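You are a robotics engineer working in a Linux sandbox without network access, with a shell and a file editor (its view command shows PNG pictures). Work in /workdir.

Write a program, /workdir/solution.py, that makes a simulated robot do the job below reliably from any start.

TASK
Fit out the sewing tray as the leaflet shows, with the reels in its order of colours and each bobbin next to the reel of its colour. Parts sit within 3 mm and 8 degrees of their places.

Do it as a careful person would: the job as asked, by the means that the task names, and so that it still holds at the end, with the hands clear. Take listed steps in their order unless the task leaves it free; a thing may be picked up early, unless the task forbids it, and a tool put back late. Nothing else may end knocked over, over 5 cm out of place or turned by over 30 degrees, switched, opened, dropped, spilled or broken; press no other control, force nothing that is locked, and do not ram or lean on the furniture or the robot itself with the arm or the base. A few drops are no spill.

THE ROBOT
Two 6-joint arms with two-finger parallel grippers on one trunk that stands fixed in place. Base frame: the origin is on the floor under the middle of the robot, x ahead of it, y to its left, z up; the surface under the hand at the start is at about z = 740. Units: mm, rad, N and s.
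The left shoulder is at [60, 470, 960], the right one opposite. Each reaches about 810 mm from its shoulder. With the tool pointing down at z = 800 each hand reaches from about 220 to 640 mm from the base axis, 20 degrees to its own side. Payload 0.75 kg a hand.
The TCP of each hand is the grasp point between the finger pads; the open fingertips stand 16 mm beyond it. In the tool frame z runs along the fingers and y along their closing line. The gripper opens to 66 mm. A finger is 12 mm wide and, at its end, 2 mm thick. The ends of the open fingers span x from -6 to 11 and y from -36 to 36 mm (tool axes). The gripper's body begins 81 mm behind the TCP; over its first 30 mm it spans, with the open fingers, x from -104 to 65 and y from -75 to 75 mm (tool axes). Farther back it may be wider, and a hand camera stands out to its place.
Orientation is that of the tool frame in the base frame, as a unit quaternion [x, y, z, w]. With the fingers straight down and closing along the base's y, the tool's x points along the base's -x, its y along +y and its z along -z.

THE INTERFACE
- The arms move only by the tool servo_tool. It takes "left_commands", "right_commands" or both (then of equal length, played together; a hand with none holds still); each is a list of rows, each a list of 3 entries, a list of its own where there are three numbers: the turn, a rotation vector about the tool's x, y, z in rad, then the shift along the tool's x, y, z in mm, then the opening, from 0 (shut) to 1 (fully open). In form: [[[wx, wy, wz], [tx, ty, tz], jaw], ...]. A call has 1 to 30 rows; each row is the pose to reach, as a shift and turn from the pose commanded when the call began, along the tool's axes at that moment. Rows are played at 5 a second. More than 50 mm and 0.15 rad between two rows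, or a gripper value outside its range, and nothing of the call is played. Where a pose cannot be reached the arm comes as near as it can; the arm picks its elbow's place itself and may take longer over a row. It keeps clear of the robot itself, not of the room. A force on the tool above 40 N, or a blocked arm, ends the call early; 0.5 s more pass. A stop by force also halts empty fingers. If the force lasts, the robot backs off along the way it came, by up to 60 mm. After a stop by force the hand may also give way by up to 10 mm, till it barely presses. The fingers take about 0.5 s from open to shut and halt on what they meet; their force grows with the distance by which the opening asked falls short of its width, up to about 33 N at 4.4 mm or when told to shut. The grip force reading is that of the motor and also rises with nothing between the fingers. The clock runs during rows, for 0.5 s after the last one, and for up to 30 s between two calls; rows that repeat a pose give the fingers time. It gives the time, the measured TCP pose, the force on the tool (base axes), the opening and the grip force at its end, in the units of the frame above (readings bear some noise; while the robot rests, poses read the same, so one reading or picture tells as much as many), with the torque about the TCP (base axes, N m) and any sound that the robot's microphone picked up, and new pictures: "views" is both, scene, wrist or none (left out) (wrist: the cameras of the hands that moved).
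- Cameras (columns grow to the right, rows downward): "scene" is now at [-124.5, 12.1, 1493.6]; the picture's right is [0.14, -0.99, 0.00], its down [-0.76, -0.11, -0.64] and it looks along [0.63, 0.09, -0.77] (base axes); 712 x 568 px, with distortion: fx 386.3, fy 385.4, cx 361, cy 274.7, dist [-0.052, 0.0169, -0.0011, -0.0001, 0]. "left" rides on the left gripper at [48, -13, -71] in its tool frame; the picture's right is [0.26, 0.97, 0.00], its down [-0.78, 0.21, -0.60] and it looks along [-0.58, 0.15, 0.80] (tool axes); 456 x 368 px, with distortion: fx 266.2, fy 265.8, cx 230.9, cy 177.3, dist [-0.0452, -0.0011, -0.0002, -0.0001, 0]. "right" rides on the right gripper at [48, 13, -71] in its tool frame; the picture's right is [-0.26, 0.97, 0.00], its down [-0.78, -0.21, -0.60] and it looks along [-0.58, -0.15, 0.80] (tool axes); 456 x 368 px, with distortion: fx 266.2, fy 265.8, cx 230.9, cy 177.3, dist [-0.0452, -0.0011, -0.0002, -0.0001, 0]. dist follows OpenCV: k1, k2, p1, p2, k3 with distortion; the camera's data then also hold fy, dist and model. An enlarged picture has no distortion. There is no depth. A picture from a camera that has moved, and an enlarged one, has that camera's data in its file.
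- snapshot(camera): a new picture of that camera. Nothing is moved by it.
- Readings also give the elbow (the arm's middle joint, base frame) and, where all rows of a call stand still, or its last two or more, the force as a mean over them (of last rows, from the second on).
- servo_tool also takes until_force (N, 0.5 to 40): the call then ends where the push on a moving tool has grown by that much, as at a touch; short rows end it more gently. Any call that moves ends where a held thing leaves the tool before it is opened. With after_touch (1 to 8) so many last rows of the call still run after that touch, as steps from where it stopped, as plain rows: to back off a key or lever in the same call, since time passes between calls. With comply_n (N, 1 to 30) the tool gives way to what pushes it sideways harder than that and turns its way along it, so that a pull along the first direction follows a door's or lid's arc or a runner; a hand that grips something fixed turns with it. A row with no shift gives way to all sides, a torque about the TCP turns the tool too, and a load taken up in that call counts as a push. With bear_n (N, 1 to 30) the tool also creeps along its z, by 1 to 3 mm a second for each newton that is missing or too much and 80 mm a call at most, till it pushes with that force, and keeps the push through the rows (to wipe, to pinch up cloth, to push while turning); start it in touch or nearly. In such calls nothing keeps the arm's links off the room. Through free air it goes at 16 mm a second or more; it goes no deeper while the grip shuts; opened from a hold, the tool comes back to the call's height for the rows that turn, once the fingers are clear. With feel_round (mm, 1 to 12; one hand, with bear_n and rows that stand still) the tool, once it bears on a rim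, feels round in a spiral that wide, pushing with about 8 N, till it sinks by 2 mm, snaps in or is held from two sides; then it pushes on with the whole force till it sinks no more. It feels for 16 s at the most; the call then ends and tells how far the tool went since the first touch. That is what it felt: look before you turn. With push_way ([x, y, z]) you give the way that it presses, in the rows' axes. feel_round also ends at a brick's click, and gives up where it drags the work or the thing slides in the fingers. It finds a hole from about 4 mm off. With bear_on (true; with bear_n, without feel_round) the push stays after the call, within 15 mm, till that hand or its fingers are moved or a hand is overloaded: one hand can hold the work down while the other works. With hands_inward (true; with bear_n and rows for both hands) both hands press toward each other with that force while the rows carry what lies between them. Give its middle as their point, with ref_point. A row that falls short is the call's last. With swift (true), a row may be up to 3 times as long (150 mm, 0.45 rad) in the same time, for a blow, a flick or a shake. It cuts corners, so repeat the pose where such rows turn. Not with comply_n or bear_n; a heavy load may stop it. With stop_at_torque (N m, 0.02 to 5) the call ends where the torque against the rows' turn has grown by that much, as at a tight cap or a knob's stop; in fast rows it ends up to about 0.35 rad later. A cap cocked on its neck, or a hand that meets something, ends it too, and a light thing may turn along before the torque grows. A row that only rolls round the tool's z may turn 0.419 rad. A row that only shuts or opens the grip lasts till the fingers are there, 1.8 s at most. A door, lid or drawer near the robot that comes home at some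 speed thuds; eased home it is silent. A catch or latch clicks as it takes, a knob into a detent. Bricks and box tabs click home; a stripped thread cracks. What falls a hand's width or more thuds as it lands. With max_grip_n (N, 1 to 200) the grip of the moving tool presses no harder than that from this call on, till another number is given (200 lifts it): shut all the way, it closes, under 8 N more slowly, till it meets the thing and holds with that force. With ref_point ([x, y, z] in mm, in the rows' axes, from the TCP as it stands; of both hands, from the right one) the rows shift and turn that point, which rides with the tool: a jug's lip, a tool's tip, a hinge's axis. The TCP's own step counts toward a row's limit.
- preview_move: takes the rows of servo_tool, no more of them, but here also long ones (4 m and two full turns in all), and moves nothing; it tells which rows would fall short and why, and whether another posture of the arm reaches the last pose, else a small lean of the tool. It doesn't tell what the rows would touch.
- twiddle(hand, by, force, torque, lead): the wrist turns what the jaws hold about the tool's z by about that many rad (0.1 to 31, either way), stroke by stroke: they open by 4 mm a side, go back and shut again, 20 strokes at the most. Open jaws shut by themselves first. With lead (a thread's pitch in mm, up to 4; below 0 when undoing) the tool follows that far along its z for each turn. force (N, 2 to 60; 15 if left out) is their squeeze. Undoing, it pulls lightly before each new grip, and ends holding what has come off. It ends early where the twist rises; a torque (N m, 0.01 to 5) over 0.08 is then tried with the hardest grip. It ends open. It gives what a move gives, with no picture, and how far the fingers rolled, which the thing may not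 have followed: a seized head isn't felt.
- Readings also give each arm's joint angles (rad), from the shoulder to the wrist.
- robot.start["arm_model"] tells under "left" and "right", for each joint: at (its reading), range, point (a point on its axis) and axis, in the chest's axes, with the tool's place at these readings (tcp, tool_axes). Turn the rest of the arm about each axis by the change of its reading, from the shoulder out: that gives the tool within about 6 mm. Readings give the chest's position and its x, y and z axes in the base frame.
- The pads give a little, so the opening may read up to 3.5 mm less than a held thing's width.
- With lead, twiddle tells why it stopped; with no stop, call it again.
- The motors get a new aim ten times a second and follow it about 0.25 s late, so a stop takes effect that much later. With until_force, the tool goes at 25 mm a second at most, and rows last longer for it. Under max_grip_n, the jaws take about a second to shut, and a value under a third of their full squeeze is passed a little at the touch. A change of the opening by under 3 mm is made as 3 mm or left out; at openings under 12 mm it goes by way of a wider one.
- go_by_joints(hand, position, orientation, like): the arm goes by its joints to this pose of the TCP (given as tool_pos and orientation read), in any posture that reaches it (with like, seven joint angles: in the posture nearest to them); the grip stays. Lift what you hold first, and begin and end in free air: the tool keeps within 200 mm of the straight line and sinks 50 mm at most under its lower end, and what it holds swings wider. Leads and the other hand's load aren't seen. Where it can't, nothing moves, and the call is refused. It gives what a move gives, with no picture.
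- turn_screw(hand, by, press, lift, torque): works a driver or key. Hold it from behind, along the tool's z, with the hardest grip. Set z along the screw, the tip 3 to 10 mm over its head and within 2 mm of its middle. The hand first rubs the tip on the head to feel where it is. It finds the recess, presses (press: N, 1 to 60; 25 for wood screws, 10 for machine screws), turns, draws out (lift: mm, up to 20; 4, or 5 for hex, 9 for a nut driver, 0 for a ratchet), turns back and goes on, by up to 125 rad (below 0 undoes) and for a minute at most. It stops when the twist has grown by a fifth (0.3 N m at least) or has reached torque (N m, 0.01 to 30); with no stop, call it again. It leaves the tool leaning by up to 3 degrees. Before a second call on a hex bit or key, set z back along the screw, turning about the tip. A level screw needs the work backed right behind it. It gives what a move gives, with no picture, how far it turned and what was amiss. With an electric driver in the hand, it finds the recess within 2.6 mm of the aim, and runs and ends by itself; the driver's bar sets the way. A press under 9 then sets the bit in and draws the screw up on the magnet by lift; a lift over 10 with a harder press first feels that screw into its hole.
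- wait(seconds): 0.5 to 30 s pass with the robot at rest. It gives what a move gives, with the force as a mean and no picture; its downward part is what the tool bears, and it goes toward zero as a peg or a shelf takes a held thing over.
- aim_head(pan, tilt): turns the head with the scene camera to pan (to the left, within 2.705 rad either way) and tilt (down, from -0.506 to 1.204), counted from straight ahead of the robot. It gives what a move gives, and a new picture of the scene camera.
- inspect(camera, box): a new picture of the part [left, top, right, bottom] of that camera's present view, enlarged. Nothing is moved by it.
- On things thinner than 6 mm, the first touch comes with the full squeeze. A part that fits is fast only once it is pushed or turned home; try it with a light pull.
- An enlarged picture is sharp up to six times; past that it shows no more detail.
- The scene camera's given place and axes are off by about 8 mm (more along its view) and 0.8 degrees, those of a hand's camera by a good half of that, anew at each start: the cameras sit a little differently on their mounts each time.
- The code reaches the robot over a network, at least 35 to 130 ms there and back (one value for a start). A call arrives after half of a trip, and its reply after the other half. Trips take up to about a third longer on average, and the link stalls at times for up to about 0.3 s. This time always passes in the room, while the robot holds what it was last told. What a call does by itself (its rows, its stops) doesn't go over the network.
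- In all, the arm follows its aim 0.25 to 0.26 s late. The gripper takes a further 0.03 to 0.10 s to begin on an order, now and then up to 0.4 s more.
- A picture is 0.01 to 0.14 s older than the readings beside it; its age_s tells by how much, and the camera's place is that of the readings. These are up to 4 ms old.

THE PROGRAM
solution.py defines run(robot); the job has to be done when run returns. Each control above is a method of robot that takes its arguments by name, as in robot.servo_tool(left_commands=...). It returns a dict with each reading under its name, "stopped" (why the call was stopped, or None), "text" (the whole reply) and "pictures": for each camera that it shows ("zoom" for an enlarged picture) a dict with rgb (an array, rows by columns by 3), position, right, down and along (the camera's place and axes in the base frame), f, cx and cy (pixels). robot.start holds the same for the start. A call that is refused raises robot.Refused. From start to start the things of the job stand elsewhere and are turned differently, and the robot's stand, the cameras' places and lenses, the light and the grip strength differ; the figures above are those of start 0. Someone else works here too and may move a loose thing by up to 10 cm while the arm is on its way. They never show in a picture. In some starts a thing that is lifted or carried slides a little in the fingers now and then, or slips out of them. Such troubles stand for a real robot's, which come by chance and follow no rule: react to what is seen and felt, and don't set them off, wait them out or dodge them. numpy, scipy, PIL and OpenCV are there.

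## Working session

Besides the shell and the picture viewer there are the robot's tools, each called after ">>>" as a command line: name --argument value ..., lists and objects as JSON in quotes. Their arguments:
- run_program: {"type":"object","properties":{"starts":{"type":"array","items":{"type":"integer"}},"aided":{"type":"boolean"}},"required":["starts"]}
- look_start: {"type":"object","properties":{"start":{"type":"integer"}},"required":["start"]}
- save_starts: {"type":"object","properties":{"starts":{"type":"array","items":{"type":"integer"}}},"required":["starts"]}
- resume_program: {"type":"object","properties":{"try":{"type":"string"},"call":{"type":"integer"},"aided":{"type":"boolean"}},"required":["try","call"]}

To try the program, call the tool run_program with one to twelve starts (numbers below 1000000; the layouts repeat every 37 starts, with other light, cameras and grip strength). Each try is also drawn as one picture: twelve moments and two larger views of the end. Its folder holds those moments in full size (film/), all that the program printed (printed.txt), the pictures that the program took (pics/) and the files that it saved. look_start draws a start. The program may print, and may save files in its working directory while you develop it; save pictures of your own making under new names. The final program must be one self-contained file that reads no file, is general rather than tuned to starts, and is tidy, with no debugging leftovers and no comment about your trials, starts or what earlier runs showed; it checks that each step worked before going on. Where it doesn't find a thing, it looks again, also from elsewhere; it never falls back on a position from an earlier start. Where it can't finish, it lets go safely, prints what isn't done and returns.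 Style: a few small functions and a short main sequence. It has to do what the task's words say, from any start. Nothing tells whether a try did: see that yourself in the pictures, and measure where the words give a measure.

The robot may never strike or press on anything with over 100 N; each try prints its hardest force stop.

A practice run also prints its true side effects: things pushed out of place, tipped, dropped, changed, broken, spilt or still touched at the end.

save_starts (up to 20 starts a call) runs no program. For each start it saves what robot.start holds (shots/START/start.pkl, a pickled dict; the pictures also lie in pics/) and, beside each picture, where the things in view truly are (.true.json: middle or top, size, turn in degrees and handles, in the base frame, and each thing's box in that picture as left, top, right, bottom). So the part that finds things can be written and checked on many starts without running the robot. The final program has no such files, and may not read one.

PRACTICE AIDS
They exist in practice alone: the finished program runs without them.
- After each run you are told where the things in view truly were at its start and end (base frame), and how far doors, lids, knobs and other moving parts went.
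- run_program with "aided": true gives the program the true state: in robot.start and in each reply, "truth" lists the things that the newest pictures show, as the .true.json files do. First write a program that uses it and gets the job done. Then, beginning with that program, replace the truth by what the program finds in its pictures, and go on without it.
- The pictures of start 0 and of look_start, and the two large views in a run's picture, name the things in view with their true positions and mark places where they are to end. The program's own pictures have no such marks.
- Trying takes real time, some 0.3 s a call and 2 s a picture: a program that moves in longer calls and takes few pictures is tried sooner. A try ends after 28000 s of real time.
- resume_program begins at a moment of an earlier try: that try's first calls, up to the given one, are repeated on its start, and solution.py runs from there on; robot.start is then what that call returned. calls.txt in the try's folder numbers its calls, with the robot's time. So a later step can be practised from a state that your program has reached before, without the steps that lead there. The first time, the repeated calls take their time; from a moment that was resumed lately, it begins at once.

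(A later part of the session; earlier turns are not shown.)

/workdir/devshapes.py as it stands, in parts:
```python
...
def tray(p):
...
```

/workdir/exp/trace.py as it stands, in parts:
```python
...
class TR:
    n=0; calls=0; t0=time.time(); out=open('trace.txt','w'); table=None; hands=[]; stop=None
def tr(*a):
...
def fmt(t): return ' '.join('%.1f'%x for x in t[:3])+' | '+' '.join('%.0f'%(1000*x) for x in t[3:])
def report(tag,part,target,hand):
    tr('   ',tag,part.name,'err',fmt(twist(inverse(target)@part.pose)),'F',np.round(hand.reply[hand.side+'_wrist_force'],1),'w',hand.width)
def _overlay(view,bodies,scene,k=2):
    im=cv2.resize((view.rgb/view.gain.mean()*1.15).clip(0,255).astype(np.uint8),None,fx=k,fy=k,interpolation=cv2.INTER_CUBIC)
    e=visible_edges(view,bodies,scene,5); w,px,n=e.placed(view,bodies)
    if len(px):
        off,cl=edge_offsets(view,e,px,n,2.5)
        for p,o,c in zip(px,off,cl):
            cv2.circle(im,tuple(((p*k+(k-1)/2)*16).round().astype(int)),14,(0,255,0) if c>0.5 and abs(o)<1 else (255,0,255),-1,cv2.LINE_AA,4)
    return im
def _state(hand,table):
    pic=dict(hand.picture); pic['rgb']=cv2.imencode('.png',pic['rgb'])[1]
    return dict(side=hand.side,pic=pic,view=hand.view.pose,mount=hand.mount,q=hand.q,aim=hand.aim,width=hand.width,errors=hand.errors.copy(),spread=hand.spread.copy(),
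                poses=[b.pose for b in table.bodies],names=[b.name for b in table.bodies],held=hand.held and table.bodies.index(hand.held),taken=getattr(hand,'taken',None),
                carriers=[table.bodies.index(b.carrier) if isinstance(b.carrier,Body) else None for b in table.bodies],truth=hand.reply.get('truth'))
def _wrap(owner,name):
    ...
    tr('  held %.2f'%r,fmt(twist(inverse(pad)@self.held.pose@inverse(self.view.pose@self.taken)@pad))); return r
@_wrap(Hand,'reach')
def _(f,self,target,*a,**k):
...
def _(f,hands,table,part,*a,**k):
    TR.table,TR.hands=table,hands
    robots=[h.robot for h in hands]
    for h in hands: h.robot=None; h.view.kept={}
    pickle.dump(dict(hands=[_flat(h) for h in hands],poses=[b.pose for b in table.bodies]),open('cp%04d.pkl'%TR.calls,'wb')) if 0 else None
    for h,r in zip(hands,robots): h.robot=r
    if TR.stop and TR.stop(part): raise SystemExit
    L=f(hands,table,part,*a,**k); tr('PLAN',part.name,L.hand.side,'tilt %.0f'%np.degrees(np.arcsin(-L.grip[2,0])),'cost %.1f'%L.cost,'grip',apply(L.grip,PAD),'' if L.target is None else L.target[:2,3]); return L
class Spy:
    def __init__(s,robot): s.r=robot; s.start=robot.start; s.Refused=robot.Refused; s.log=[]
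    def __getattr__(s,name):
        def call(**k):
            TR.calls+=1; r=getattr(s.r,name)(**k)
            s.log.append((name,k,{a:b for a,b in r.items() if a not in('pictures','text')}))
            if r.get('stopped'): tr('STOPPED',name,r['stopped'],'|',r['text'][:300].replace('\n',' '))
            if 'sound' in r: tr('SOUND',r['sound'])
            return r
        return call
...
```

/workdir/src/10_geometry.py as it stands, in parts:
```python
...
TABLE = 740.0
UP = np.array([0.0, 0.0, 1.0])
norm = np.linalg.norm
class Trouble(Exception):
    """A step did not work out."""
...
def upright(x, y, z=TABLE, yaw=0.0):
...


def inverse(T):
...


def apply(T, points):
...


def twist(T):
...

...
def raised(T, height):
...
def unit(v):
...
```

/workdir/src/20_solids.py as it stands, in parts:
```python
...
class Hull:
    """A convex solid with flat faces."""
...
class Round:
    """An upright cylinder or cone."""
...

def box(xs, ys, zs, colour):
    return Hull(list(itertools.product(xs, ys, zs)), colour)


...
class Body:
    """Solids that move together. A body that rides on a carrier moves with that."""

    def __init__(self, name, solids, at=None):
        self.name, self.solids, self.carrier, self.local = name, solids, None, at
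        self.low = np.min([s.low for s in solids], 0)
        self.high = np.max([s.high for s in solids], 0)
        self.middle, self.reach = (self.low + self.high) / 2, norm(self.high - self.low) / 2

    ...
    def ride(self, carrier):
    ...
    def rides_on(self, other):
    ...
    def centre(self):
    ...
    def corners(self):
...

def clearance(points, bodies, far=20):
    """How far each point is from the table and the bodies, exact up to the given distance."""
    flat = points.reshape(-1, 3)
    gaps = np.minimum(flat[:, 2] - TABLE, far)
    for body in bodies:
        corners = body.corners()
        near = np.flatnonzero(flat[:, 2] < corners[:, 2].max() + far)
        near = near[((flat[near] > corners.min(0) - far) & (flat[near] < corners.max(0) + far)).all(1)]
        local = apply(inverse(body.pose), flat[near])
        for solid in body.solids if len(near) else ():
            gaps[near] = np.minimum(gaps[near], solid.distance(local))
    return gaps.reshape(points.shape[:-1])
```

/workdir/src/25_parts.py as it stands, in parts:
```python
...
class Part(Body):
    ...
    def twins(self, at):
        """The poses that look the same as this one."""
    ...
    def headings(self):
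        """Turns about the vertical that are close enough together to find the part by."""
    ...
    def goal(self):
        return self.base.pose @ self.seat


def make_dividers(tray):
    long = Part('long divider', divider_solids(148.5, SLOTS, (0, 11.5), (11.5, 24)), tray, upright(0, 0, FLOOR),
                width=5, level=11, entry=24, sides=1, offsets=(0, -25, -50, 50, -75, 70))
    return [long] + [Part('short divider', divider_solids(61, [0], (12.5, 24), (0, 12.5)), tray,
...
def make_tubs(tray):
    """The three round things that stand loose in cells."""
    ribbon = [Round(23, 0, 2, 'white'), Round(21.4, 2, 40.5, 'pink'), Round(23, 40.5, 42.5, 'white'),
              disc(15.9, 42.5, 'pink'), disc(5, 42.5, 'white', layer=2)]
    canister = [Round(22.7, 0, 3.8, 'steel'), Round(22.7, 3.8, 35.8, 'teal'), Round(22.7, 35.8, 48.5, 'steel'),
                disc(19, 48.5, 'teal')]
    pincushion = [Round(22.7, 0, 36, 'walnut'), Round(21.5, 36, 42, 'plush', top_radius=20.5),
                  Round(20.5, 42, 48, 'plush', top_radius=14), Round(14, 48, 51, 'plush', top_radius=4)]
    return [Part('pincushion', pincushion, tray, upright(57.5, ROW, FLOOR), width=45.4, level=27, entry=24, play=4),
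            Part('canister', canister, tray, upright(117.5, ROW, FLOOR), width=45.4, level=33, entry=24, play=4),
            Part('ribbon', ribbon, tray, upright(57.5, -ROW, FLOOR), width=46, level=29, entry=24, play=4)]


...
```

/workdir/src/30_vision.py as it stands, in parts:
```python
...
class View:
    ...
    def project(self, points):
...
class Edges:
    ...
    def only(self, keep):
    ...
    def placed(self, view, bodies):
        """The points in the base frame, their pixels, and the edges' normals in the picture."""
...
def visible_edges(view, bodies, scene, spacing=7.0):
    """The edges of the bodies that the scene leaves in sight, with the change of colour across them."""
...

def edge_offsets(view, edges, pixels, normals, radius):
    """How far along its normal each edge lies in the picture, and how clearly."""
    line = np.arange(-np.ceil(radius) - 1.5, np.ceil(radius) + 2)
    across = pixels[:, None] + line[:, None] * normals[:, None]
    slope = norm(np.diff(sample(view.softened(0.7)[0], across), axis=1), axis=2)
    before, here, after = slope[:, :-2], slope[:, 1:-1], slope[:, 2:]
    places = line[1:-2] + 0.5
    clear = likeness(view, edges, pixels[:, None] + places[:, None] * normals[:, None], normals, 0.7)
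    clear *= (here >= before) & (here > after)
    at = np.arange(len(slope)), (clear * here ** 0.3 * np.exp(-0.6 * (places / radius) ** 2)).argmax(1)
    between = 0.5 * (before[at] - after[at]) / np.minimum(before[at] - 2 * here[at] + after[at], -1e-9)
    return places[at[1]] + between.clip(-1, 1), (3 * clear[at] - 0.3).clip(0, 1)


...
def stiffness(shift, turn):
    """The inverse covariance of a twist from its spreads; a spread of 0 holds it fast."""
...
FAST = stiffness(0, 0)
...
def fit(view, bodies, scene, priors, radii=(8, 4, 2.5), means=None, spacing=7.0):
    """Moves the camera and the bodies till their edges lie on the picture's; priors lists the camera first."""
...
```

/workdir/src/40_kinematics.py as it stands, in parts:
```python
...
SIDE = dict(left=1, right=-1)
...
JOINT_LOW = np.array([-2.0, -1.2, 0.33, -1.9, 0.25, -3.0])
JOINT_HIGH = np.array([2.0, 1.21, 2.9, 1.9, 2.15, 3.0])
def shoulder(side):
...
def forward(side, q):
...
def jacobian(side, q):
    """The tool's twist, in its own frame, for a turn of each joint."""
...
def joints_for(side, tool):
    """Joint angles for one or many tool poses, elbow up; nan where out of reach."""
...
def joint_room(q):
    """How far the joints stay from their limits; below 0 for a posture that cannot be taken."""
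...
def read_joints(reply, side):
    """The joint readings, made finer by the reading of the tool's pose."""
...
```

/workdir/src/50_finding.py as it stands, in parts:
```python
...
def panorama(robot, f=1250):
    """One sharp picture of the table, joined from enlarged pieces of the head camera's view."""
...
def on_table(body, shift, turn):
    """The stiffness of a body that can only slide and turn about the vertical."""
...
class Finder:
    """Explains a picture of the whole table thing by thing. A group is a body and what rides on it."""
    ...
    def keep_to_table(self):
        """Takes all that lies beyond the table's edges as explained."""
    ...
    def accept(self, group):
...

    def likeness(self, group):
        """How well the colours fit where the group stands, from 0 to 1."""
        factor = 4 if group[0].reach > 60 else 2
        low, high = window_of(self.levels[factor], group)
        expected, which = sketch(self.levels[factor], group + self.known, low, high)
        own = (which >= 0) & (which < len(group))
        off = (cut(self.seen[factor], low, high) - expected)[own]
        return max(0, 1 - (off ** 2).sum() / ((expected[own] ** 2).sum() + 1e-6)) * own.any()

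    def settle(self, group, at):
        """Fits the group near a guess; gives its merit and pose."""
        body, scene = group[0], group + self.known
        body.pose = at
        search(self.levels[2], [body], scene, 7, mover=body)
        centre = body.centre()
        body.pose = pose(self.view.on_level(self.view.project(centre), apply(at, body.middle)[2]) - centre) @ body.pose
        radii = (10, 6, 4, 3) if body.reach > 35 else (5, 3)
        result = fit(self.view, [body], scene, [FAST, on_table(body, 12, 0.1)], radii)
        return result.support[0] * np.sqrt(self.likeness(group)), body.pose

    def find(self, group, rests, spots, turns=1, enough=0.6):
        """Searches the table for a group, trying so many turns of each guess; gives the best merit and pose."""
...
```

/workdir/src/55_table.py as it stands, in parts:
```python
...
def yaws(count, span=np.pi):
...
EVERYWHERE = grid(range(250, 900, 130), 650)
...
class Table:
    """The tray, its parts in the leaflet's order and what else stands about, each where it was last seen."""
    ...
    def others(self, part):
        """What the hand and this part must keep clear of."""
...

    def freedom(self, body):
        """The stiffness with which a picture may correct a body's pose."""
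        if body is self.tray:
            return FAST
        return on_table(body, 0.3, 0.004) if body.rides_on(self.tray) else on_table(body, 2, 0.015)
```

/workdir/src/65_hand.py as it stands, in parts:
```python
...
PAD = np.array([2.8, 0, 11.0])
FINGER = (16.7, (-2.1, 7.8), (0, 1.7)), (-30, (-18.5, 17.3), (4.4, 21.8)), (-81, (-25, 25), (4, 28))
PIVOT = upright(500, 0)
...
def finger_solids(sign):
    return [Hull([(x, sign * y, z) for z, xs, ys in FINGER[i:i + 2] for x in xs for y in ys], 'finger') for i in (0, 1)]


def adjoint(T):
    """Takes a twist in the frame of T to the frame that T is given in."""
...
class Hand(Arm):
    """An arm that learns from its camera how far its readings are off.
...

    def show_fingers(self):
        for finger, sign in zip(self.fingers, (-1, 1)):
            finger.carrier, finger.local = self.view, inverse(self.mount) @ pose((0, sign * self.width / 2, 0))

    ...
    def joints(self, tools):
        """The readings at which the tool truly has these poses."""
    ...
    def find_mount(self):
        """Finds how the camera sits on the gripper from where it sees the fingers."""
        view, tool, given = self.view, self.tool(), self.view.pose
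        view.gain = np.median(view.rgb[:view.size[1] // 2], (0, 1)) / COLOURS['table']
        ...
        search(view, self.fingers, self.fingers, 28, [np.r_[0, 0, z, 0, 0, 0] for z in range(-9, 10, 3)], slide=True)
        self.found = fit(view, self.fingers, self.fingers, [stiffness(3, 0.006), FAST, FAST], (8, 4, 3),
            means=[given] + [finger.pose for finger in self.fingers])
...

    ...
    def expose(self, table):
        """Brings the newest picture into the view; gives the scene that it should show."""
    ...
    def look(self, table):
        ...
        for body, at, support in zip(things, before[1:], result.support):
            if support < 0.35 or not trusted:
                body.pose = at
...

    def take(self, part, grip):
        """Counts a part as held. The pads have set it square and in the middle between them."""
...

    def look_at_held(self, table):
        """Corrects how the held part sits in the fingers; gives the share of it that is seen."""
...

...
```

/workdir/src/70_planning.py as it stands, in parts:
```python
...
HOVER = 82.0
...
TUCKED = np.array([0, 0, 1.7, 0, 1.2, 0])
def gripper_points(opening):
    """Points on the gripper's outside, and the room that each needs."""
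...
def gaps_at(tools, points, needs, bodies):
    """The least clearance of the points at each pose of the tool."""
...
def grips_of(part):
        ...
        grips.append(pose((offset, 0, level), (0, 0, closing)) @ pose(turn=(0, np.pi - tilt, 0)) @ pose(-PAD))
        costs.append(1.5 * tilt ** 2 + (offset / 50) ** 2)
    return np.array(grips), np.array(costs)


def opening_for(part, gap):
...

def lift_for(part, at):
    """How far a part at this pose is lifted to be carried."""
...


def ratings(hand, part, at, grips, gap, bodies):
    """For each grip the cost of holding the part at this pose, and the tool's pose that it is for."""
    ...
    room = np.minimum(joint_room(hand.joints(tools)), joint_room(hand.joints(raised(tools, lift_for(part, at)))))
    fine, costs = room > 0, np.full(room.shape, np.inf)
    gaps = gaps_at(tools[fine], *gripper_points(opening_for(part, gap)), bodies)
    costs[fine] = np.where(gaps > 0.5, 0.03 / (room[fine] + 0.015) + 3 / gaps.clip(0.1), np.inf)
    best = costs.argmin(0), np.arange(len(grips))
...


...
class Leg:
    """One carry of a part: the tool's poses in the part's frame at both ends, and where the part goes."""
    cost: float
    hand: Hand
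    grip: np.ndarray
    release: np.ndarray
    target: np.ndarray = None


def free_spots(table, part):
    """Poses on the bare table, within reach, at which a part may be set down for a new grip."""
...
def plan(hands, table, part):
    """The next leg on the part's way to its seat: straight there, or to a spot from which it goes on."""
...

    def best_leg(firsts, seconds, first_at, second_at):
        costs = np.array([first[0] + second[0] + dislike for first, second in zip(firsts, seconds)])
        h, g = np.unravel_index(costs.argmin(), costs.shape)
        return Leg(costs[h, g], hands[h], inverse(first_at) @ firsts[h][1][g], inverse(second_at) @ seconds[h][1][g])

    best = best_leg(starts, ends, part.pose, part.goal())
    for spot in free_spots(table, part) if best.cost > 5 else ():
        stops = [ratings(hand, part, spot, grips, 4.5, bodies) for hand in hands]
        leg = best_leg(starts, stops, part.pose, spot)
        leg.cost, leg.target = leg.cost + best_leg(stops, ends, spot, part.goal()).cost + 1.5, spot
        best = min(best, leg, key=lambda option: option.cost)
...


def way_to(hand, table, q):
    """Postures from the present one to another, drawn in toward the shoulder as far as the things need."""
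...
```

```bash
cd /workdir && rm -f .gitignore && mkdir -p old && cp -r src old/src_c3 && cat > src/60_arm.py <<'E'
# ---------------------------------------------------------------- moving an arm

OPEN = 66.0
SAG = np.array([0, -24, -11, 1, -4, -1]) * 1e-3
FRICTION = np.array([2, 18, 10, 1, 1, 1]) * 1e-3
RUN_UP = np.array([8, 30, 50, 6, -80, 6]) * 1e-3


class Arm:
    """Moves an arm through postures, leading each joint by as much as its sag and friction hold it back."""

    def __init__(self, robot, side):
        self.robot, self.side, self.opening, self.sag, self.eagerness = robot, side, OPEN, SAG.copy(), 0.9
        self.q = read_joints(robot.start, side)
        self.note(robot.start)
        self.slacken()
        self.aim, self.adrift = self.q, True

    def note(self, reply):
        self.reply, self.q, self.width = reply, read_joints(reply, self.side), reply[self.side + '_width']

    def slacken(self):
        """Lets the next move begin where the arm is, with no joint pushing either way."""
        self.asked, self.ways = self.q, np.zeros(6)

    def rows_to(self, aims):
        """The aims with so many between them that no row is too long."""
        rows = [self.aim]
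        for aim in aims:
            rates = [jacobian(self.side, q) @ (aim - rows[-1]) for q in (rows[-1], aim)]
            count = max(max(norm(rate[:3]) / 36, norm(rate[3:]) / 0.1) for rate in rates)
            rows += list(np.linspace(rows[-1], aim, int(max(count, np.abs(aim - rows[-1]).max() / 0.1)) + 2)[1:])
        return rows[1:]

    def play(self, aims):
        rows = self.rows_to(aims)
        for some in np.array_split(rows, len(rows) // 28 + 1):
            steps = [twist(inverse(forward(self.side, self.aim)) @ forward(self.side, row)) for row in some]
            commands = [[step[3:].tolist(), step[:3].tolist(), self.opening / OPEN] for step in steps]
            self.note(self.robot.servo_tool(**{self.side + '_commands': commands}, views='none'))
            self.aim = some[-1]
            if self.reply['stopped']:
                self.slacken()
                self.aim, self.adrift = self.q + self.sag, True
                raise Trouble(f'the arm was stopped: {self.reply["stopped"]}')

    def follow(self, postures):
        aims = []
        for q in postures:
            ways = np.where(np.abs(q - self.asked) > 0.002, np.sign(q - self.asked), self.ways)
            if (ways != self.ways)[1:3].any():
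                aims.append(self.asked + self.sag + (0.92 * ways + 0.08 * self.ways) * FRICTION)
            self.asked, self.ways = q, ways
            aims.append(q + self.sag + ways * FRICTION)
        self.play(aims + aims[-1:] * 2)

    def swoop(self, start, descent):
        """Runs up to a descent with each joint turning always the same way, so that the miss tells the sag."""
        top = (descent[0] - RUN_UP).clip(JOINT_LOW - 0.08, JOINT_HIGH + 0.03)
        self.follow([start, top, *np.linspace(top, descent[0], 5), *descent[1:]])
        self.sag += self.eagerness * (self.asked - self.q).clip(-0.015, 0.015)
        self.eagerness = max(0.6 * self.eagerness, 0.4)

    def set_jaws(self, opening):
        self.opening = opening
        self.follow([self.asked])

    def resync(self, q):
        """Goes through free air to a posture, in a way that tells again what pose the robot is commanded to."""
        tool = forward(self.side, q + SAG)
        try:
            self.note(self.robot.go_by_joints(hand=self.side, position=tool[:3, 3].tolist(),
                                              orientation=Rotation.from_matrix(tool[:3, :3]).as_quat().tolist()))
        except self.robot.Refused:
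            return
        self.slacken()
        self.sag, self.adrift = SAG.copy(), bool(self.reply['stopped'])
        self.aim = (self.q if self.adrift else q) + SAG
E
python3 - <<'E'
import re
def sub(f,a,b,n=1):
    s=open(f).read(); assert s.count(a)>=1,(f,a); open(f,'w').write(s.replace(a,b) if n==0 else s.replace(a,b,n))
open('/workdir/ed.py','w').write('''def sub(f,a,b):
    f='/workdir/'+f; s=open(f).read(); assert s.count(a)==1,(f,s.count(a),a); open(f,'w').write(s.replace(a,b))
def cutoff(f,a,b=None,new=''):
    f='/workdir/'+f; s=open(f).read(); i=s.index(a); j=s.index(b,i) if b else len(s); open(f,'w').write(s[:i]+new+s[j:])
''')
from ed import *
sub('src/20_solids.py','''def box(xs''','''class Soft(Round):
    """A slice of a smooth dome, with no change of shade to the next."""

    def hit(self, eye, rays):
        t, normals, face = super().hit(eye, rays)
        return t, 0 * normals + 0.6 * UP, face


def box(xs''')
sub('src/20_solids.py','''

def clearance(''','''
    def outline(self):
        """Points along all edges, in the body's frame."""
        return np.concatenate([points for solid in self.solids for points, _ in solid.edges(1e4 * UP, 9)])


def clearance(''')
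sub('src/25_parts.py','''Round(21.5, 36, 42, 'plush', top_radius=20.5),
                  Round(20.5, 42, 48, 'plush', top_radius=14), Round(14, 48, 51, 'plush', top_radius=4)]''','''Soft(20.5, 36, 41, 'plush'),
                  Soft(20.5, 41, 48.5, 'plush', top_radius=13.5), Soft(13.5, 48.5, 51.5, 'plush', top_radius=4)]''')
sub('src/25_parts.py','''        return self.base.pose @ self.seat
''','''        return self.base.pose @ self.seat

    def seated(self):
        misses = norm(apply(self.pose, np.eye(4, 3) * 12) - [apply(at, np.eye(4, 3) * 12) for at in self.twins(self.goal())], axis=2)
        return self.carrier is self.base and misses[:, 3].min() < 2.1 and misses.max(1).min() < 3.8
''')
sub('src/30_vision.py','''def edge_offsets(''','''def best_pose(view, body, scene, poses, blur=1.5):
    """The one of many nearby poses at which the body's edges fit the picture best."""
    edges = visible_edges(view, [body], scene)
    if len(edges.owner) < 8:
        return body.pose
    edges = edges.only(slice(None, None, max(1, len(edges.owner) // 80)))
    pixels = view.project(np.einsum('kij,nj->nki', poses[:, :3, :3], edges.points) + poses[:, :3, 3])
    return poses[(edges.weight @ likeness(view, edges, pixels, edges.placed(view, [body])[2], blur)).argmax()]


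def edge_offsets(''')
f='src/65_hand.py'
sub(f,'''FINGER = (16.7, (-2.1, 7.8), (0, 1.7)), (-30, (-18.5, 17.3), (4.4, 21.8)), (-81, (-25, 25), (4, 28))''',
'''FINGER = ((16.7, (-2.1, 7.8), (0, 1.7)), (-30, (-18.5, 17.3), (4.4, 21.8)),
          (-45, (-21, 21), (4, 34)), (-81, (-25, 25), (4, 40)))
SLIDES = np.array([pose((x, 0, z), (0, turn, 0)) for x in np.linspace(-12, 12, 17) for z in np.linspace(-9, 15, 17)
                   for turn in np.linspace(-0.3, 0.3, 17)])''')
sub(f,'''    return [Hull([(x, sign * y, z) for z, xs, ys in FINGER[i:i + 2] for x in xs for y in ys], 'finger') for i in (0, 1)]''',
'''    return [Hull([(x, sign * y, z) for z, xs, ys in ends for x in xs for y in ys], 'finger')
            for ends in zip(FINGER, FINGER[1:])]''')
sub(f,'''        self.found = fit(view''','''        fit(view''')
sub(f,'''            if support < 0.35 or not trusted:''','''            if support < 0.35 or not trusted or table.pinned(body):''')
sub(f,'''    def show_fingers(self):''','''    def play(self, aims):
        try:
            super().play(aims)
        finally:
            if self.held and self.width < 0.45 * self.held.width:
                self.let_go().lost = True
                raise Trouble('it slipped out of the fingers')

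    def doubt(self, shift):
        """Allows for the tray, against which the errors are reckoned, having moved by about so much."""
        self.spread[[0, 1, 5], [0, 1, 5]] += (shift * np.array([1, 1, 0.004])) ** 2

    def show_fingers(self):''')
cutoff(f,'    def look_at_held(',None,'''    def let_go(self):
        part, self.held = self.held, None
        part.ride(None)
        return part

    def look_at_held(self, table):
        """Corrects how the held part sits in the fingers; gives the share of it that is seen."""
        view, scene, part, pad = self.view, self.expose(table), self.held, self.tool() @ pose(PAD)
        to_pad = adjoint(inverse(pad) @ part.pose)

        def settle(mean, give):
            prior = to_pad.T @ stiffness((0.6 * give, 0.5, 0.5 * give), (0.008, 0.012 * give, 0.008)) @ to_pad
            return fit(view, [part], scene, [FAST, prior], (4, 2.5), [view.pose, mean], 4).support[0]

        support, firm = settle(view.pose @ self.taken, 1), part.local
        if support < 0.7:
            part.pose = best_pose(view, part, scene, pad @ SLIDES @ inverse(pad) @ part.pose)
            slid = settle(part.pose, 3)
            if slid > support + 0.12:
                support, firm, self.taken = slid, part.local, part.local
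        part.local = firm
        return support

    def grip(self):
        """The tool's pose in the frame of the held part."""
        return inverse(self.held.pose) @ self.tool()

    def postures(self, tools):
        postures = self.joints(np.array(tools))
        if joint_room(postures).min() < -0.06:
            raise Trouble('a pose is out of reach')
        return postures

    def plumb(self, tool, start, end):
        """The postures along the vertical through a pose, from one height over it to another."""
        return self.postures([raised(tool, h) for h in np.linspace(start, end, int(np.ceil(abs(end - start) / 8)) + 1)])

    def miss(self, target):
        """How far the fingertips, or the held part, are from where they would be at this pose."""
        points = apply(inverse(self.tool()), self.held.corners()) if self.held else PAD + np.diag((0, self.width / 2, 0))
        return norm((apply(self.tool(), points) - apply(target, points)) * (1, 1, 0.5), axis=1).max()
''')
f='src/55_table.py'
cutoff(f,'    def freedom(',None,'''    def pinned(self, body):
        """Whether a body cannot move against the tray."""
        return body is self.tray or body.rides_on(self.tray) and body.play < 1

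    def freedom(self, body):
        """The stiffness with which a picture may correct a body's pose."""
        if body is self.tray:
            return FAST
        if body.rides_on(self.tray):
            return on_table(body, 0.1 + 0.35 * body.play, 0.008 * body.play)
        return on_table(body, 2, 0.015)

    def update(self, view):
        """Checks each thing against a new picture from the head, and searches for those that are not there."""
        view.pose = self.camera
        finder = Finder(view)
        finder.accept([self.tape, self.leaflet])
        finder.keep_to_table()
        for base in (self.tray, self.rack):
            group, known = self.group(base), base.pose
            merit, base.pose = finder.settle(group, known)
            if merit < 0.25:
                base.pose = max((merit, base.pose), finder.find(group, yaws(36, 2 * np.pi), EVERYWHERE), key=lambda f: f[0])[1]
            finder.accept([base])
        for part in self.parts:
            part.lost = part.lost or finder.merit(part, [b for b in self.bodies if not b.lost], self.freedom(part)) < 0.25
        for part in sorted(self.parts, key=lambda p: (p.lost, -p.reach)):
            if part.lost:
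                part.ride(None)
                merit, at = finder.find([part], part.headings(), EVERYWHERE, 4 if part.sides == 1 else 1)
                part.pose, part.lost = (at, False) if merit > 0.3 else (upright(0, 0, 0), True)
            finder.accept([part])
''')
sub('src/20_solids.py','''    def __init__(self, name, solids, at=None):''','''    lost = False

    def __init__(self, name, solids, at=None):''')
sub('src/50_finding.py','''    def likeness(self, group):
        """How well the colours fit where the group stands, from 0 to 1."""''','''    def likeness(self, group, others):
        """How well the colours fit where the group stands, from 0 to 1."""''')
sub('src/50_finding.py','group + self.known, low, high)','group + others, low, high)')
sub('src/50_finding.py','''np.sqrt(self.likeness(group)), body.pose
''','''np.sqrt(self.likeness(group, self.known)), body.pose

    def merit(self, body, scene, freedom):
        """How well a body is seen where it is thought to be."""
        known = body.local
        support = fit(self.view, [body], scene, [FAST, freedom], (3, 2.5)).support[0]
        merit, body.local = support * np.sqrt(self.likeness([body], [b for b in scene if b is not body])), known
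        return merit
''')
f='src/70_planning.py'
sub(f,'''    return np.array(grips), np.array(costs)
''','''    alone = Body(part.name, part.solids, upright(0, 0, 2 * TABLE))
    clear = gaps_at(alone.pose @ grips, *gripper_points(OPEN), [alone]) > 1
    return np.array(grips)[clear], np.array(costs)[clear]
''')
sub(f,'costs.append(1.5 * tilt ** 2','costs.append(1.5 * (tilt + 0.05) ** 2')
sub(f,'''def lift_for(''','''def best_opening(table, part, tool):
    """The opening that leaves the fingers most room on both sides."""
    def room(opening):
        return min(gaps_at(tool[None], *gripper_points(opening), table.others(part))[0], (opening - part.width) / 2)
    return max((opening_for(part, gap) for gap in (7, 6, 5, 4, 3, 2)), key=lambda opening: room(opening).round(1))


def lift_for(''')
sub(f,'''def ratings(hand, part, at, grips, gap, bodies):''','''def ratings(hand, part, at, grips, gap, bodies, slack=0.0):''')
sub(f,'''    fine, costs = room > 0, np.full(room.shape, np.inf)
    gaps = gaps_at(tools[fine], *gripper_points(opening_for(part, gap)), bodies)
''','''    room += 0.03 * slack
    fine, costs = room > 0, np.full(room.shape, np.inf)
    gaps = gaps_at(tools[fine], *gripper_points(opening_for(part, gap)), bodies) + slack
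''')
sub(f,'''    """One carry of a part: the tool's poses in the part's frame at both ends, and where the part goes."""
    cost: float
    hand: Hand
    grip: np.ndarray
    release: np.ndarray
    target: np.ndarray = None
''','''    """One carry of a part: the tool's pose in the part's frame, and the spot it goes to if not to its seat."""
    cost: float
    hand: Hand
    grip: np.ndarray
    spot: np.ndarray = None
''')
sub(f,'''def best_leg(firsts, seconds, first_at, second_at):''','''def best_leg(firsts, seconds):''')
sub(f,'''inverse(first_at) @ firsts[h][1][g], inverse(second_at) @ seconds[h][1][g])''','''inverse(part.pose) @ firsts[h][1][g])''')
sub(f,'best_leg(starts, ends, part.pose, part.goal())','best_leg(starts, ends)')
sub(f,'best_leg(starts, stops, part.pose, spot)','best_leg(starts, stops)')
sub(f,'leg.cost, leg.target = leg.cost + best_leg(stops, ends, spot, part.goal()).cost','leg.cost, leg.spot = leg.cost + best_leg(stops, ends).cost')
cutoff(f,'def way_to(',None,'''def gaps_along(hand, table, postures):
    """The clearance of the hand, with what it holds, in each of these postures."""
    points, needs = gripper_points(max(hand.opening, hand.width))
    if hand.held:
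        load = apply(inverse(hand.grip()), hand.held.outline())
        points, needs = np.r_[points, load], np.r_[needs, np.zeros(len(load))]
    bodies = [body for body in table.bodies if not body.rides_on(hand.view)]
    return gaps_at(np.array([hand.tool(q) for q in postures]), points, needs, bodies)


def way_to(hand, table, q):
    """Postures from the present one to another, drawn in toward the shoulder as far as the things need."""
    share = np.linspace(0, 1, int(np.abs(q - hand.q).max() / 0.07) + 3)[:, None]
    line, found = hand.q + share * (q - hand.q), []
    for tuck in (0, 0.1, 0.2, 0.35, 0.5, 0.75, 1):
        way = line + tuck * np.sin(np.pi * share).clip(0) ** 0.7 * (TUCKED - line) * (0, 1, 1, 1, 1, 0)
        gaps = gaps_along(hand, table, way)
        found.append((gaps.min(), way[1:]))
        if gaps.min() > min(gaps[0], gaps[-1]) - 1:
            break
    return max(found, key=lambda f: f[0])[1]


def descent_to(hand, table, tool):
    """The shortest straight descent to a pose that a slanting run-up can lead to without touching anything."""
    for height in range(0, 60, 6):
        descent = hand.plumb(tool, height, 0)
        gaps = gaps_along(hand, table, descent[0] - np.outer((0, 0.12, 0.25, 0.4, 0.6, 0.8, 1), RUN_UP))
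        if gaps.min() > min(gaps[0], 3.5) - 0.2 and gaps[-3:].min() > 5:
            break
    return descent


def vantage(hand, table, tool, lift):
    """A posture over a pose of the tool from which the camera sees what the fingers hold there."""
    back = -1.3 * lift * tool[:3, 2] * (1, 1, 0) * (tool[2, 0] < 0)
    for share in (1, 0.6, 0.3):
        q = hand.joints(pose(share * back) @ raised(tool, lift))
        if joint_room(q) > 0 and gaps_along(hand, table, [q])[0] > 12:
            return q
    return hand.postures(raised(tool, lift))
''')
E
cat > src/80_handling.py <<'E'
# ---------------------------------------------------------------- handling

def travel(hand, table, q):
    if hand.adrift:
        hand.resync(hand.q)
    hand.follow(way_to(hand, table, q))
    hand.eagerness = 0.9


def reach(hand, table, tool, tolerance, tries=3):
    """Comes down on a pose of the tool, and again while it is missed by too much."""
    descent = descent_to(hand, table, tool)
    for _ in range(tries):
        height = max(hand.tool()[2, 3], hand.tool(descent[0])[2, 3]) - tool[2, 3]
        hand.swoop(hand.postures(raised(tool, height)), descent)
        if hand.miss(tool) < tolerance:
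            break


def parked(side):
    return joints_for(side, pose((300, 560 * SIDE[side], 1050), (0, np.pi, 0)))


def park(hand, table):
    if norm(hand.q - parked(hand.side)) > 0.2:
        travel(hand, table, parked(hand.side))


def calibrate(hand, table):
    """Looks at the tray with the wrist turned three ways, to learn the arm's errors."""
    toward = (table.tray.centre() - shoulder(hand.side))[:2]
    spot = shoulder(hand.side)[:2] + unit(toward) * min(540, norm(toward) - 110)
    for roll, tilt, height in ((0, 0.0, 150), (1.1, 0.2, 140), (-2.6, 0.6, 135)):
        tool = (upright(*spot, TABLE + height, np.arctan2(toward[1], toward[0])) @ pose(turn=(0, np.pi - tilt, 0))
                @ pose(turn=(0, 0, roll * SIDE[hand.side])))
        travel(hand, table, hand.joints(tool))
        hand.look(table)
    park(hand, table)


def sight(hand, table, part):
    if hand.look(table).get(part, 0) < 0.35:
        raise Trouble('it is not where it should be')


def pick(hand, table, part, grip):
    hand.opening, lift = best_opening(table, part, part.pose @ grip), lift_for(part, part.pose)
    travel(hand, table, vantage(hand, table, part.pose @ grip, lift))
    sight(hand, table, part)
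    above = part.corners()[:, 2].max() + 14 - apply(part.pose @ grip, PAD)[2]
    reach(hand, table, raised(part.pose @ grip, above), 3)
    hand.look(table)
    for _ in range(3):
        reach(hand, table, part.pose @ grip, 1.5, 2)
        sight(hand, table, part)
        if hand.miss(part.pose @ grip) < 1.8:
            break
    hand.set_jaws(0)
    if not max(part.width - 5, 2) < hand.width < part.width + 2:
        raise Trouble('the fingers did not close on it')
    hand.look(table)
    hand.take(part, grip)
    hand.follow(hand.plumb(hand.tool(), 0, lift))
    hand.look_at_held(table)


class Landing:
    """Where the held part is to come down: on its seat, or on a spot of the table."""

    def __init__(self, hand, table, spot=None):
        self.hand, self.table, self.part, self.spot = hand, table, hand.held, spot
        at = self.part.goal() if spot is None else spot
        costs, tools = ratings(hand, self.part, at, hand.grip()[None], 2, table.others(self.part), slack=1.2)
        self.cost, self.twin = costs[0], inverse(at) @ tools[0] @ inverse(hand.grip())
        self.entry = self.part.entry if spot is None else 0

    def pose(self):
        return (self.part.goal() if self.spot is None else self.spot) @ self.twin

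    def tool(self, height=0.0):
        return raised(self.pose(), height) @ self.hand.grip()

    def height(self):
        """How far the part's foot is over its place, at the end that is highest."""
        foot = np.array([(x, 0, 0) for x in (self.part.low[0], self.part.high[0])])
        return (apply(self.part.pose, foot) - apply(self.pose(), foot))[:, 2].max()

    def look(self):
        self.hand.look(self.table)
        self.hand.look_at_held(self.table)

    def engage(self):
        """Brings a close-fitting part into the mouth of its seat, sliding it on the rim where it catches."""
        for _ in range(5):
            reach(self.hand, self.table, self.tool(self.entry + 3), 0.8)
            shift, height = np.zeros(3), self.entry - 1.5
            for _ in range(3):
                self.hand.follow(self.hand.plumb(pose(shift) @ self.tool(), height, self.entry - 5.5))
                self.look()
                if self.height() < self.entry - 2.5:
                    return self.hand.slacken()
                shift, height = shift + (self.pose() - self.part.pose)[:3, 3] * (1, 1, 0), self.entry - 5.5
        raise Trouble('it does not go in')

    def hover(self):
        """Brings a part with room around it just over its place."""
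        for _ in range(3):
            reach(self.hand, self.table, self.tool(3), 1.0 if self.entry else 3)
            self.look()
            if self.hand.miss(self.tool(self.height())) < (1.3 if self.entry else 4):
                break

    def lower(self, line):
        """Lowers the part along a pose of the tool till it stands."""
        for press in (1.5, 3, 4):
            over = self.tool()[2, 3] - line[2, 3]
            self.hand.follow(self.hand.plumb(line, over + self.height(), over - press)[1:])
            self.look()
            if self.height() < 1.5:
                break
            line = self.tool()


def place(landing):
    hand, table, part = landing.hand, landing.table, landing.part
    if np.isinf(landing.cost):
        raise Trouble('it cannot be set down as it is held')
    travel(hand, table, hand.postures(landing.tool(lift_for(part, landing.pose()))))
    landing.look()
    reach(hand, table, landing.tool(landing.entry + 14), 2.5)
    landing.look()
    if landing.entry and part.play < 2:
        landing.engage()
        landing.lower(hand.tool())
        hand.slacken()
    else:
        landing.hover()
        landing.lower(hand.tool(hand.asked))
    release(landing)


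def release(landing):
    hand, table, part, at = landing.hand, landing.table, landing.part, landing.pose()
    opening, grip = best_opening(table, part, hand.tool()), hand.grip()
    if not landing.entry or part.play > 1:
        at = pose((part.pose - at)[:3, 3] * (1, 1, 0)) @ at
    hand.let_go().pose = at
    part.ride(part.base if landing.entry else None)
    hand.set_jaws(opening)
    hand.look(table)
    lift = lift_for(part, at)
    tool = pose((apply(part.pose @ grip, PAD) - apply(hand.tool(), PAD)) * (1, 1, 0)) @ hand.tool()
    hand.follow([*hand.plumb(tool, 2, lift), vantage(hand, table, tool, lift)])
    sight(hand, table, part)


def carry(hands, table, part):
    leg = plan(hands, table, part)
    for hand in hands:
        hand.doubt(0.6)
        if hand is not leg.hand:
            park(hand, table)
    pick(leg.hand, table, part, leg.grip)
    place(Landing(leg.hand, table, leg.spot))


def withdraw(hand, table):
    """Takes the hand out of wherever it is, sets down what it holds, and parks it."""
    if not hand.held and hand.opening == 0:
        hand.set_jaws(min(max(hand.width + 8, 14), OPEN))
    lowest = hand.held.corners()[:, 2].min() if hand.held else apply(hand.tool(), PAD)[2]
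    if lowest < TABLE + HOVER - 10:
        hand.follow(hand.plumb(hand.tool(), 0, TABLE + HOVER - lowest))
    if hand.held:
        hand.look_at_held(table)
        place(min((Landing(hand, table, spot) for spot in free_spots(table, hand.held)), key=lambda option: option.cost))
    park(hand, table)


def take_stock(robot, hands, table):
    """Clears the view and looks over the whole table."""
    for hand in hands:
        for _ in range(3):
            try:
                withdraw(hand, table)
                break
            except Trouble as trouble:
                print(f'{hand.side} hand: {trouble}')
        hand.doubt(2)
    table.update(panorama(robot))
E
cat > src/90_main.py <<'E'
def fit_out(robot, hands, table):
    """Seats the parts in their order, till a look over the table finds none left that can be seated."""
    tries, checked = dict.fromkeys(table.parts, 0), False
    while True:
        due = [part for part in table.parts if not part.seated() and not part.lost and tries[part] < 6]
        if due:
            tries[due[0]] += 1
            try:
                checked = False
                carry(hands, table, due[0])
                continue
            except Trouble as trouble:
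                print(f'{due[0].name}: {trouble}')
        elif checked:
            return
        take_stock(robot, hands, table)
        checked = True


def run(robot):
    hands = [Hand(robot, side) for side in SIDE]
    for hand in hands:
        hand.resync(parked(hand.side))
    table = Table(panorama(robot))
    for hand in hands:
        calibrate(hand, table)
    fit_out(robot, hands, table)
    print('Not done:', ', '.join(part.name for part in table.parts if not part.seated()) or 'nothing')
E
python3 - <<'E'
from ed import *
f='exp/trace.py'
cutoff(f,"def report(","def _overlay")
cutoff(f,"def _overlay","def _state")
cutoff(f,"@_wrap(Hand,'reach')","class Spy",'''@_wrap(globals(),'reach')
def _(f,hand,table,target,*a,**k):
    c=TR.calls; f(hand,table,target,*a,**k); tr('  reach',TR.calls-c,'miss %.1f'%hand.miss(target),fmt(np.r_[apply(hand.tool(),PAD)-apply(target,PAD),twist(inverse(target)@hand.tool())[3:]]),'run-in',TR.runin,'w',hand.width)
@_wrap(globals(),'descent_to')
def _(f,hand,table,tool):
    d=f(hand,table,tool); TR.runin=round(hand.tool(d[0])[2,3]-tool[2,3]); return d
@_wrap(Landing,'look')
def _(f,self):
    f(self); h=self.hand; tr('    LAND',self.part.name,'h %.1f'%self.height(),'err',fmt(twist(inverse(self.pose())@self.part.pose)),'F',np.round(h.reply[h.side+'_wrist_force'],1),'w',h.width)
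@_wrap(globals(),'release')
def _(f,l):
    try: f(l)
    finally: tr('    RELEASED',l.part.name,fmt(twist(inverse(l.pose())@l.part.pose)),l.part.seated())
@_wrap(Finder,'merit')
def _(f,self,body,*a):
    m=f(self,body,*a); TR.merits.append('%s:%.2f'%(body.name[:3]+body.name.split()[-1][0],m)); return m
@_wrap(Table,'update')
def _(f,self,view,*a,**k):
    TR.merits=[]; before=[b.pose for b in self.bodies]; pickle.dump(_bodies(self),open('before%03d.pkl'%TR.n,'wb')); f(self,view,*a,**k); tr('UPDATE',' '.join(TR.merits))
    for b,at in zip(self.bodies,before):
        if norm(b.pose-at)>1.5 and not b.carrier: tr('   moved',b.name,fmt(twist(at)),'->',fmt(twist(b.pose)),'LOST' if b.lost else '')
def _bodies(table):
    return dict(poses=[b.pose for b in table.bodies],names=[b.name for b in table.bodies],carriers=[table.bodies.index(b.carrier) if isinstance(b.carrier,Body) else None for b in table.bodies],lost=[b.lost for b in table.bodies],camera=table.camera)
@_wrap(globals(),'plan')
def _(f,hands,table,part,*a,**k):
    if TR.stop and TR.stop(part): raise SystemExit
    L=f(hands,table,part,*a,**k); tr('PLAN',part.name,L.hand.side,'tilt %.0f'%np.degrees(np.arcsin(-L.grip[2,0])),'cost %.1f'%L.cost,'grip',apply(L.grip,PAD),'from',part.pose[:3,3],'' if L.spot is None else 'VIA %s'%L.spot[:2,3]); return L
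@_wrap(Trouble,'__init__')
def _(f,self,*a):
    f(self,*a); tr('TROUBLE',*a)
''')
sub(f,"s.log.append((name,k,{a:b for a,b in r.items() if a not in('pictures','text')}))","s.log.append((name,k,{a:b for a,b in r.items() if a not in('pictures',)}))\n            if 'truth' in r: TR.truth=r['truth']")
sub(f,"truth=hand.reply.get('truth'))","truth=TR.truth)")
sub(f,"stop=None","stop=None; truth=None")
E
./build.sh exp/trace.py && export OMP_NUM_THREADS=1 && sed -i 's/L.target/L.spot/g' t24.py && python3 t23.py 2>&1 | tail -13 | cut -c1-200
```

```text
1699 solution.py
2 .77 .94 .42 .90 .77 .94 .68 .82 .91 .92 .86 .82 .66 .86 .84 .80 .97 .96 .97 .96 .97 7 [-4. -3.] [-3. -3.] [-3. -3.] rbygp
0 .78 .95 .43 .87 .73 .96 .64 .83 .88 .93 .90 .83 .63 .87 .87 .89 .97 .95 .96 .96 .95 7 [-2. 10.] [-1.  7.] [-11.   6.] rbygp
3 .70 .94 .42 .91 .77 .98 .71 .80 .87 .91 .88 .78 .72 .88 .87 .83 .97 .96 .97 .97 .95 7 [-4. -0.] [-3. -1.] [-6. -2.] rbygp
1 .76 .93 .45 .91 .84 .92 .65 .79 .89 .89 .91 .84 .72 .89 .85 .80 .97 .97 .95 .97 .96 8 [-2. -8.] [-3. -8.] [-5. -8.] rbygp
4 .60 .93 .42 .87 .69 .87 .78 .81 .90 .93 .88 .79 .70 .85 .83 .82 .97 .96 .84 .96 .97 7 [ 5. -5.] [ 5. -4.] [ 4. -4.] rbygp
6 .45 .83 .42 .80 .78 .95 .75 .81 .89 .92 .86 .79 .63 .86 .84 .86 .97 .97 .85 .97 .96 7 [-4.  3.] [-3.  1.] [-7.  0.] rbygp
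5 .41 .96 .37 .89 .89 .90 .79 .56 .92 .95 .90 .81 .68 .89 .87 .83 .95 .94 .96 .96 .94 7 [-4. -2.] [-3. -0.] [-3.  0.] rbygp
7 .90 .80 .37 .86 .81 .86 .72 .85 .89 .95 .91 .83 .65 .89 .86 .83 .97 .95 .94 .95 .96 7 [-2. -5.] [-2. -4.] [-0. -4.] rbygp
8 .66 .95 .18 .87 .95 .98 .84 .85 .89 .92 .90 .85 .66 .85 .85 .76 .97 .97 .95 .97 .96 7 [-4. -5.] [-4. -5.] [-3. -4.] rbygp
10 .68 .97 .39 .89 .79 .96 .80 .83 .92 .88 .91 .76 .67 .89 .87 .78 .97 .96 .97 .96 .95 8 [ -2. -11.] [-1. -9.] [ 2. -9.] rbygp
9 .73 .95 .31 .80 .73 .93 .78 .81 .87 .93 .91 .82 .71 .82 .85 .82 .97 .94 .96 .96 .97 8 [-4. -3.] [-3. -2.] [-1. -2.] rbygp
11 .53 .96 .32 .88 .72 .91 .67 .82 .87 .87 .87 .78 .63 .86 .84 .78 .96 .94 .92 .93 .94 8 [-9.  8.] [-10.   7.] [-12.   7.] rbygp
['rail', 'block', 'pincushion', 'canister', 'ribbon', 'needle case', 'red reel', 'blue reel', 'yellow reel', 'green reel', 'purple reel', 'thimble', 'red bobbin', 'blue bobbin', 'yellow bobbin', 'gree
```

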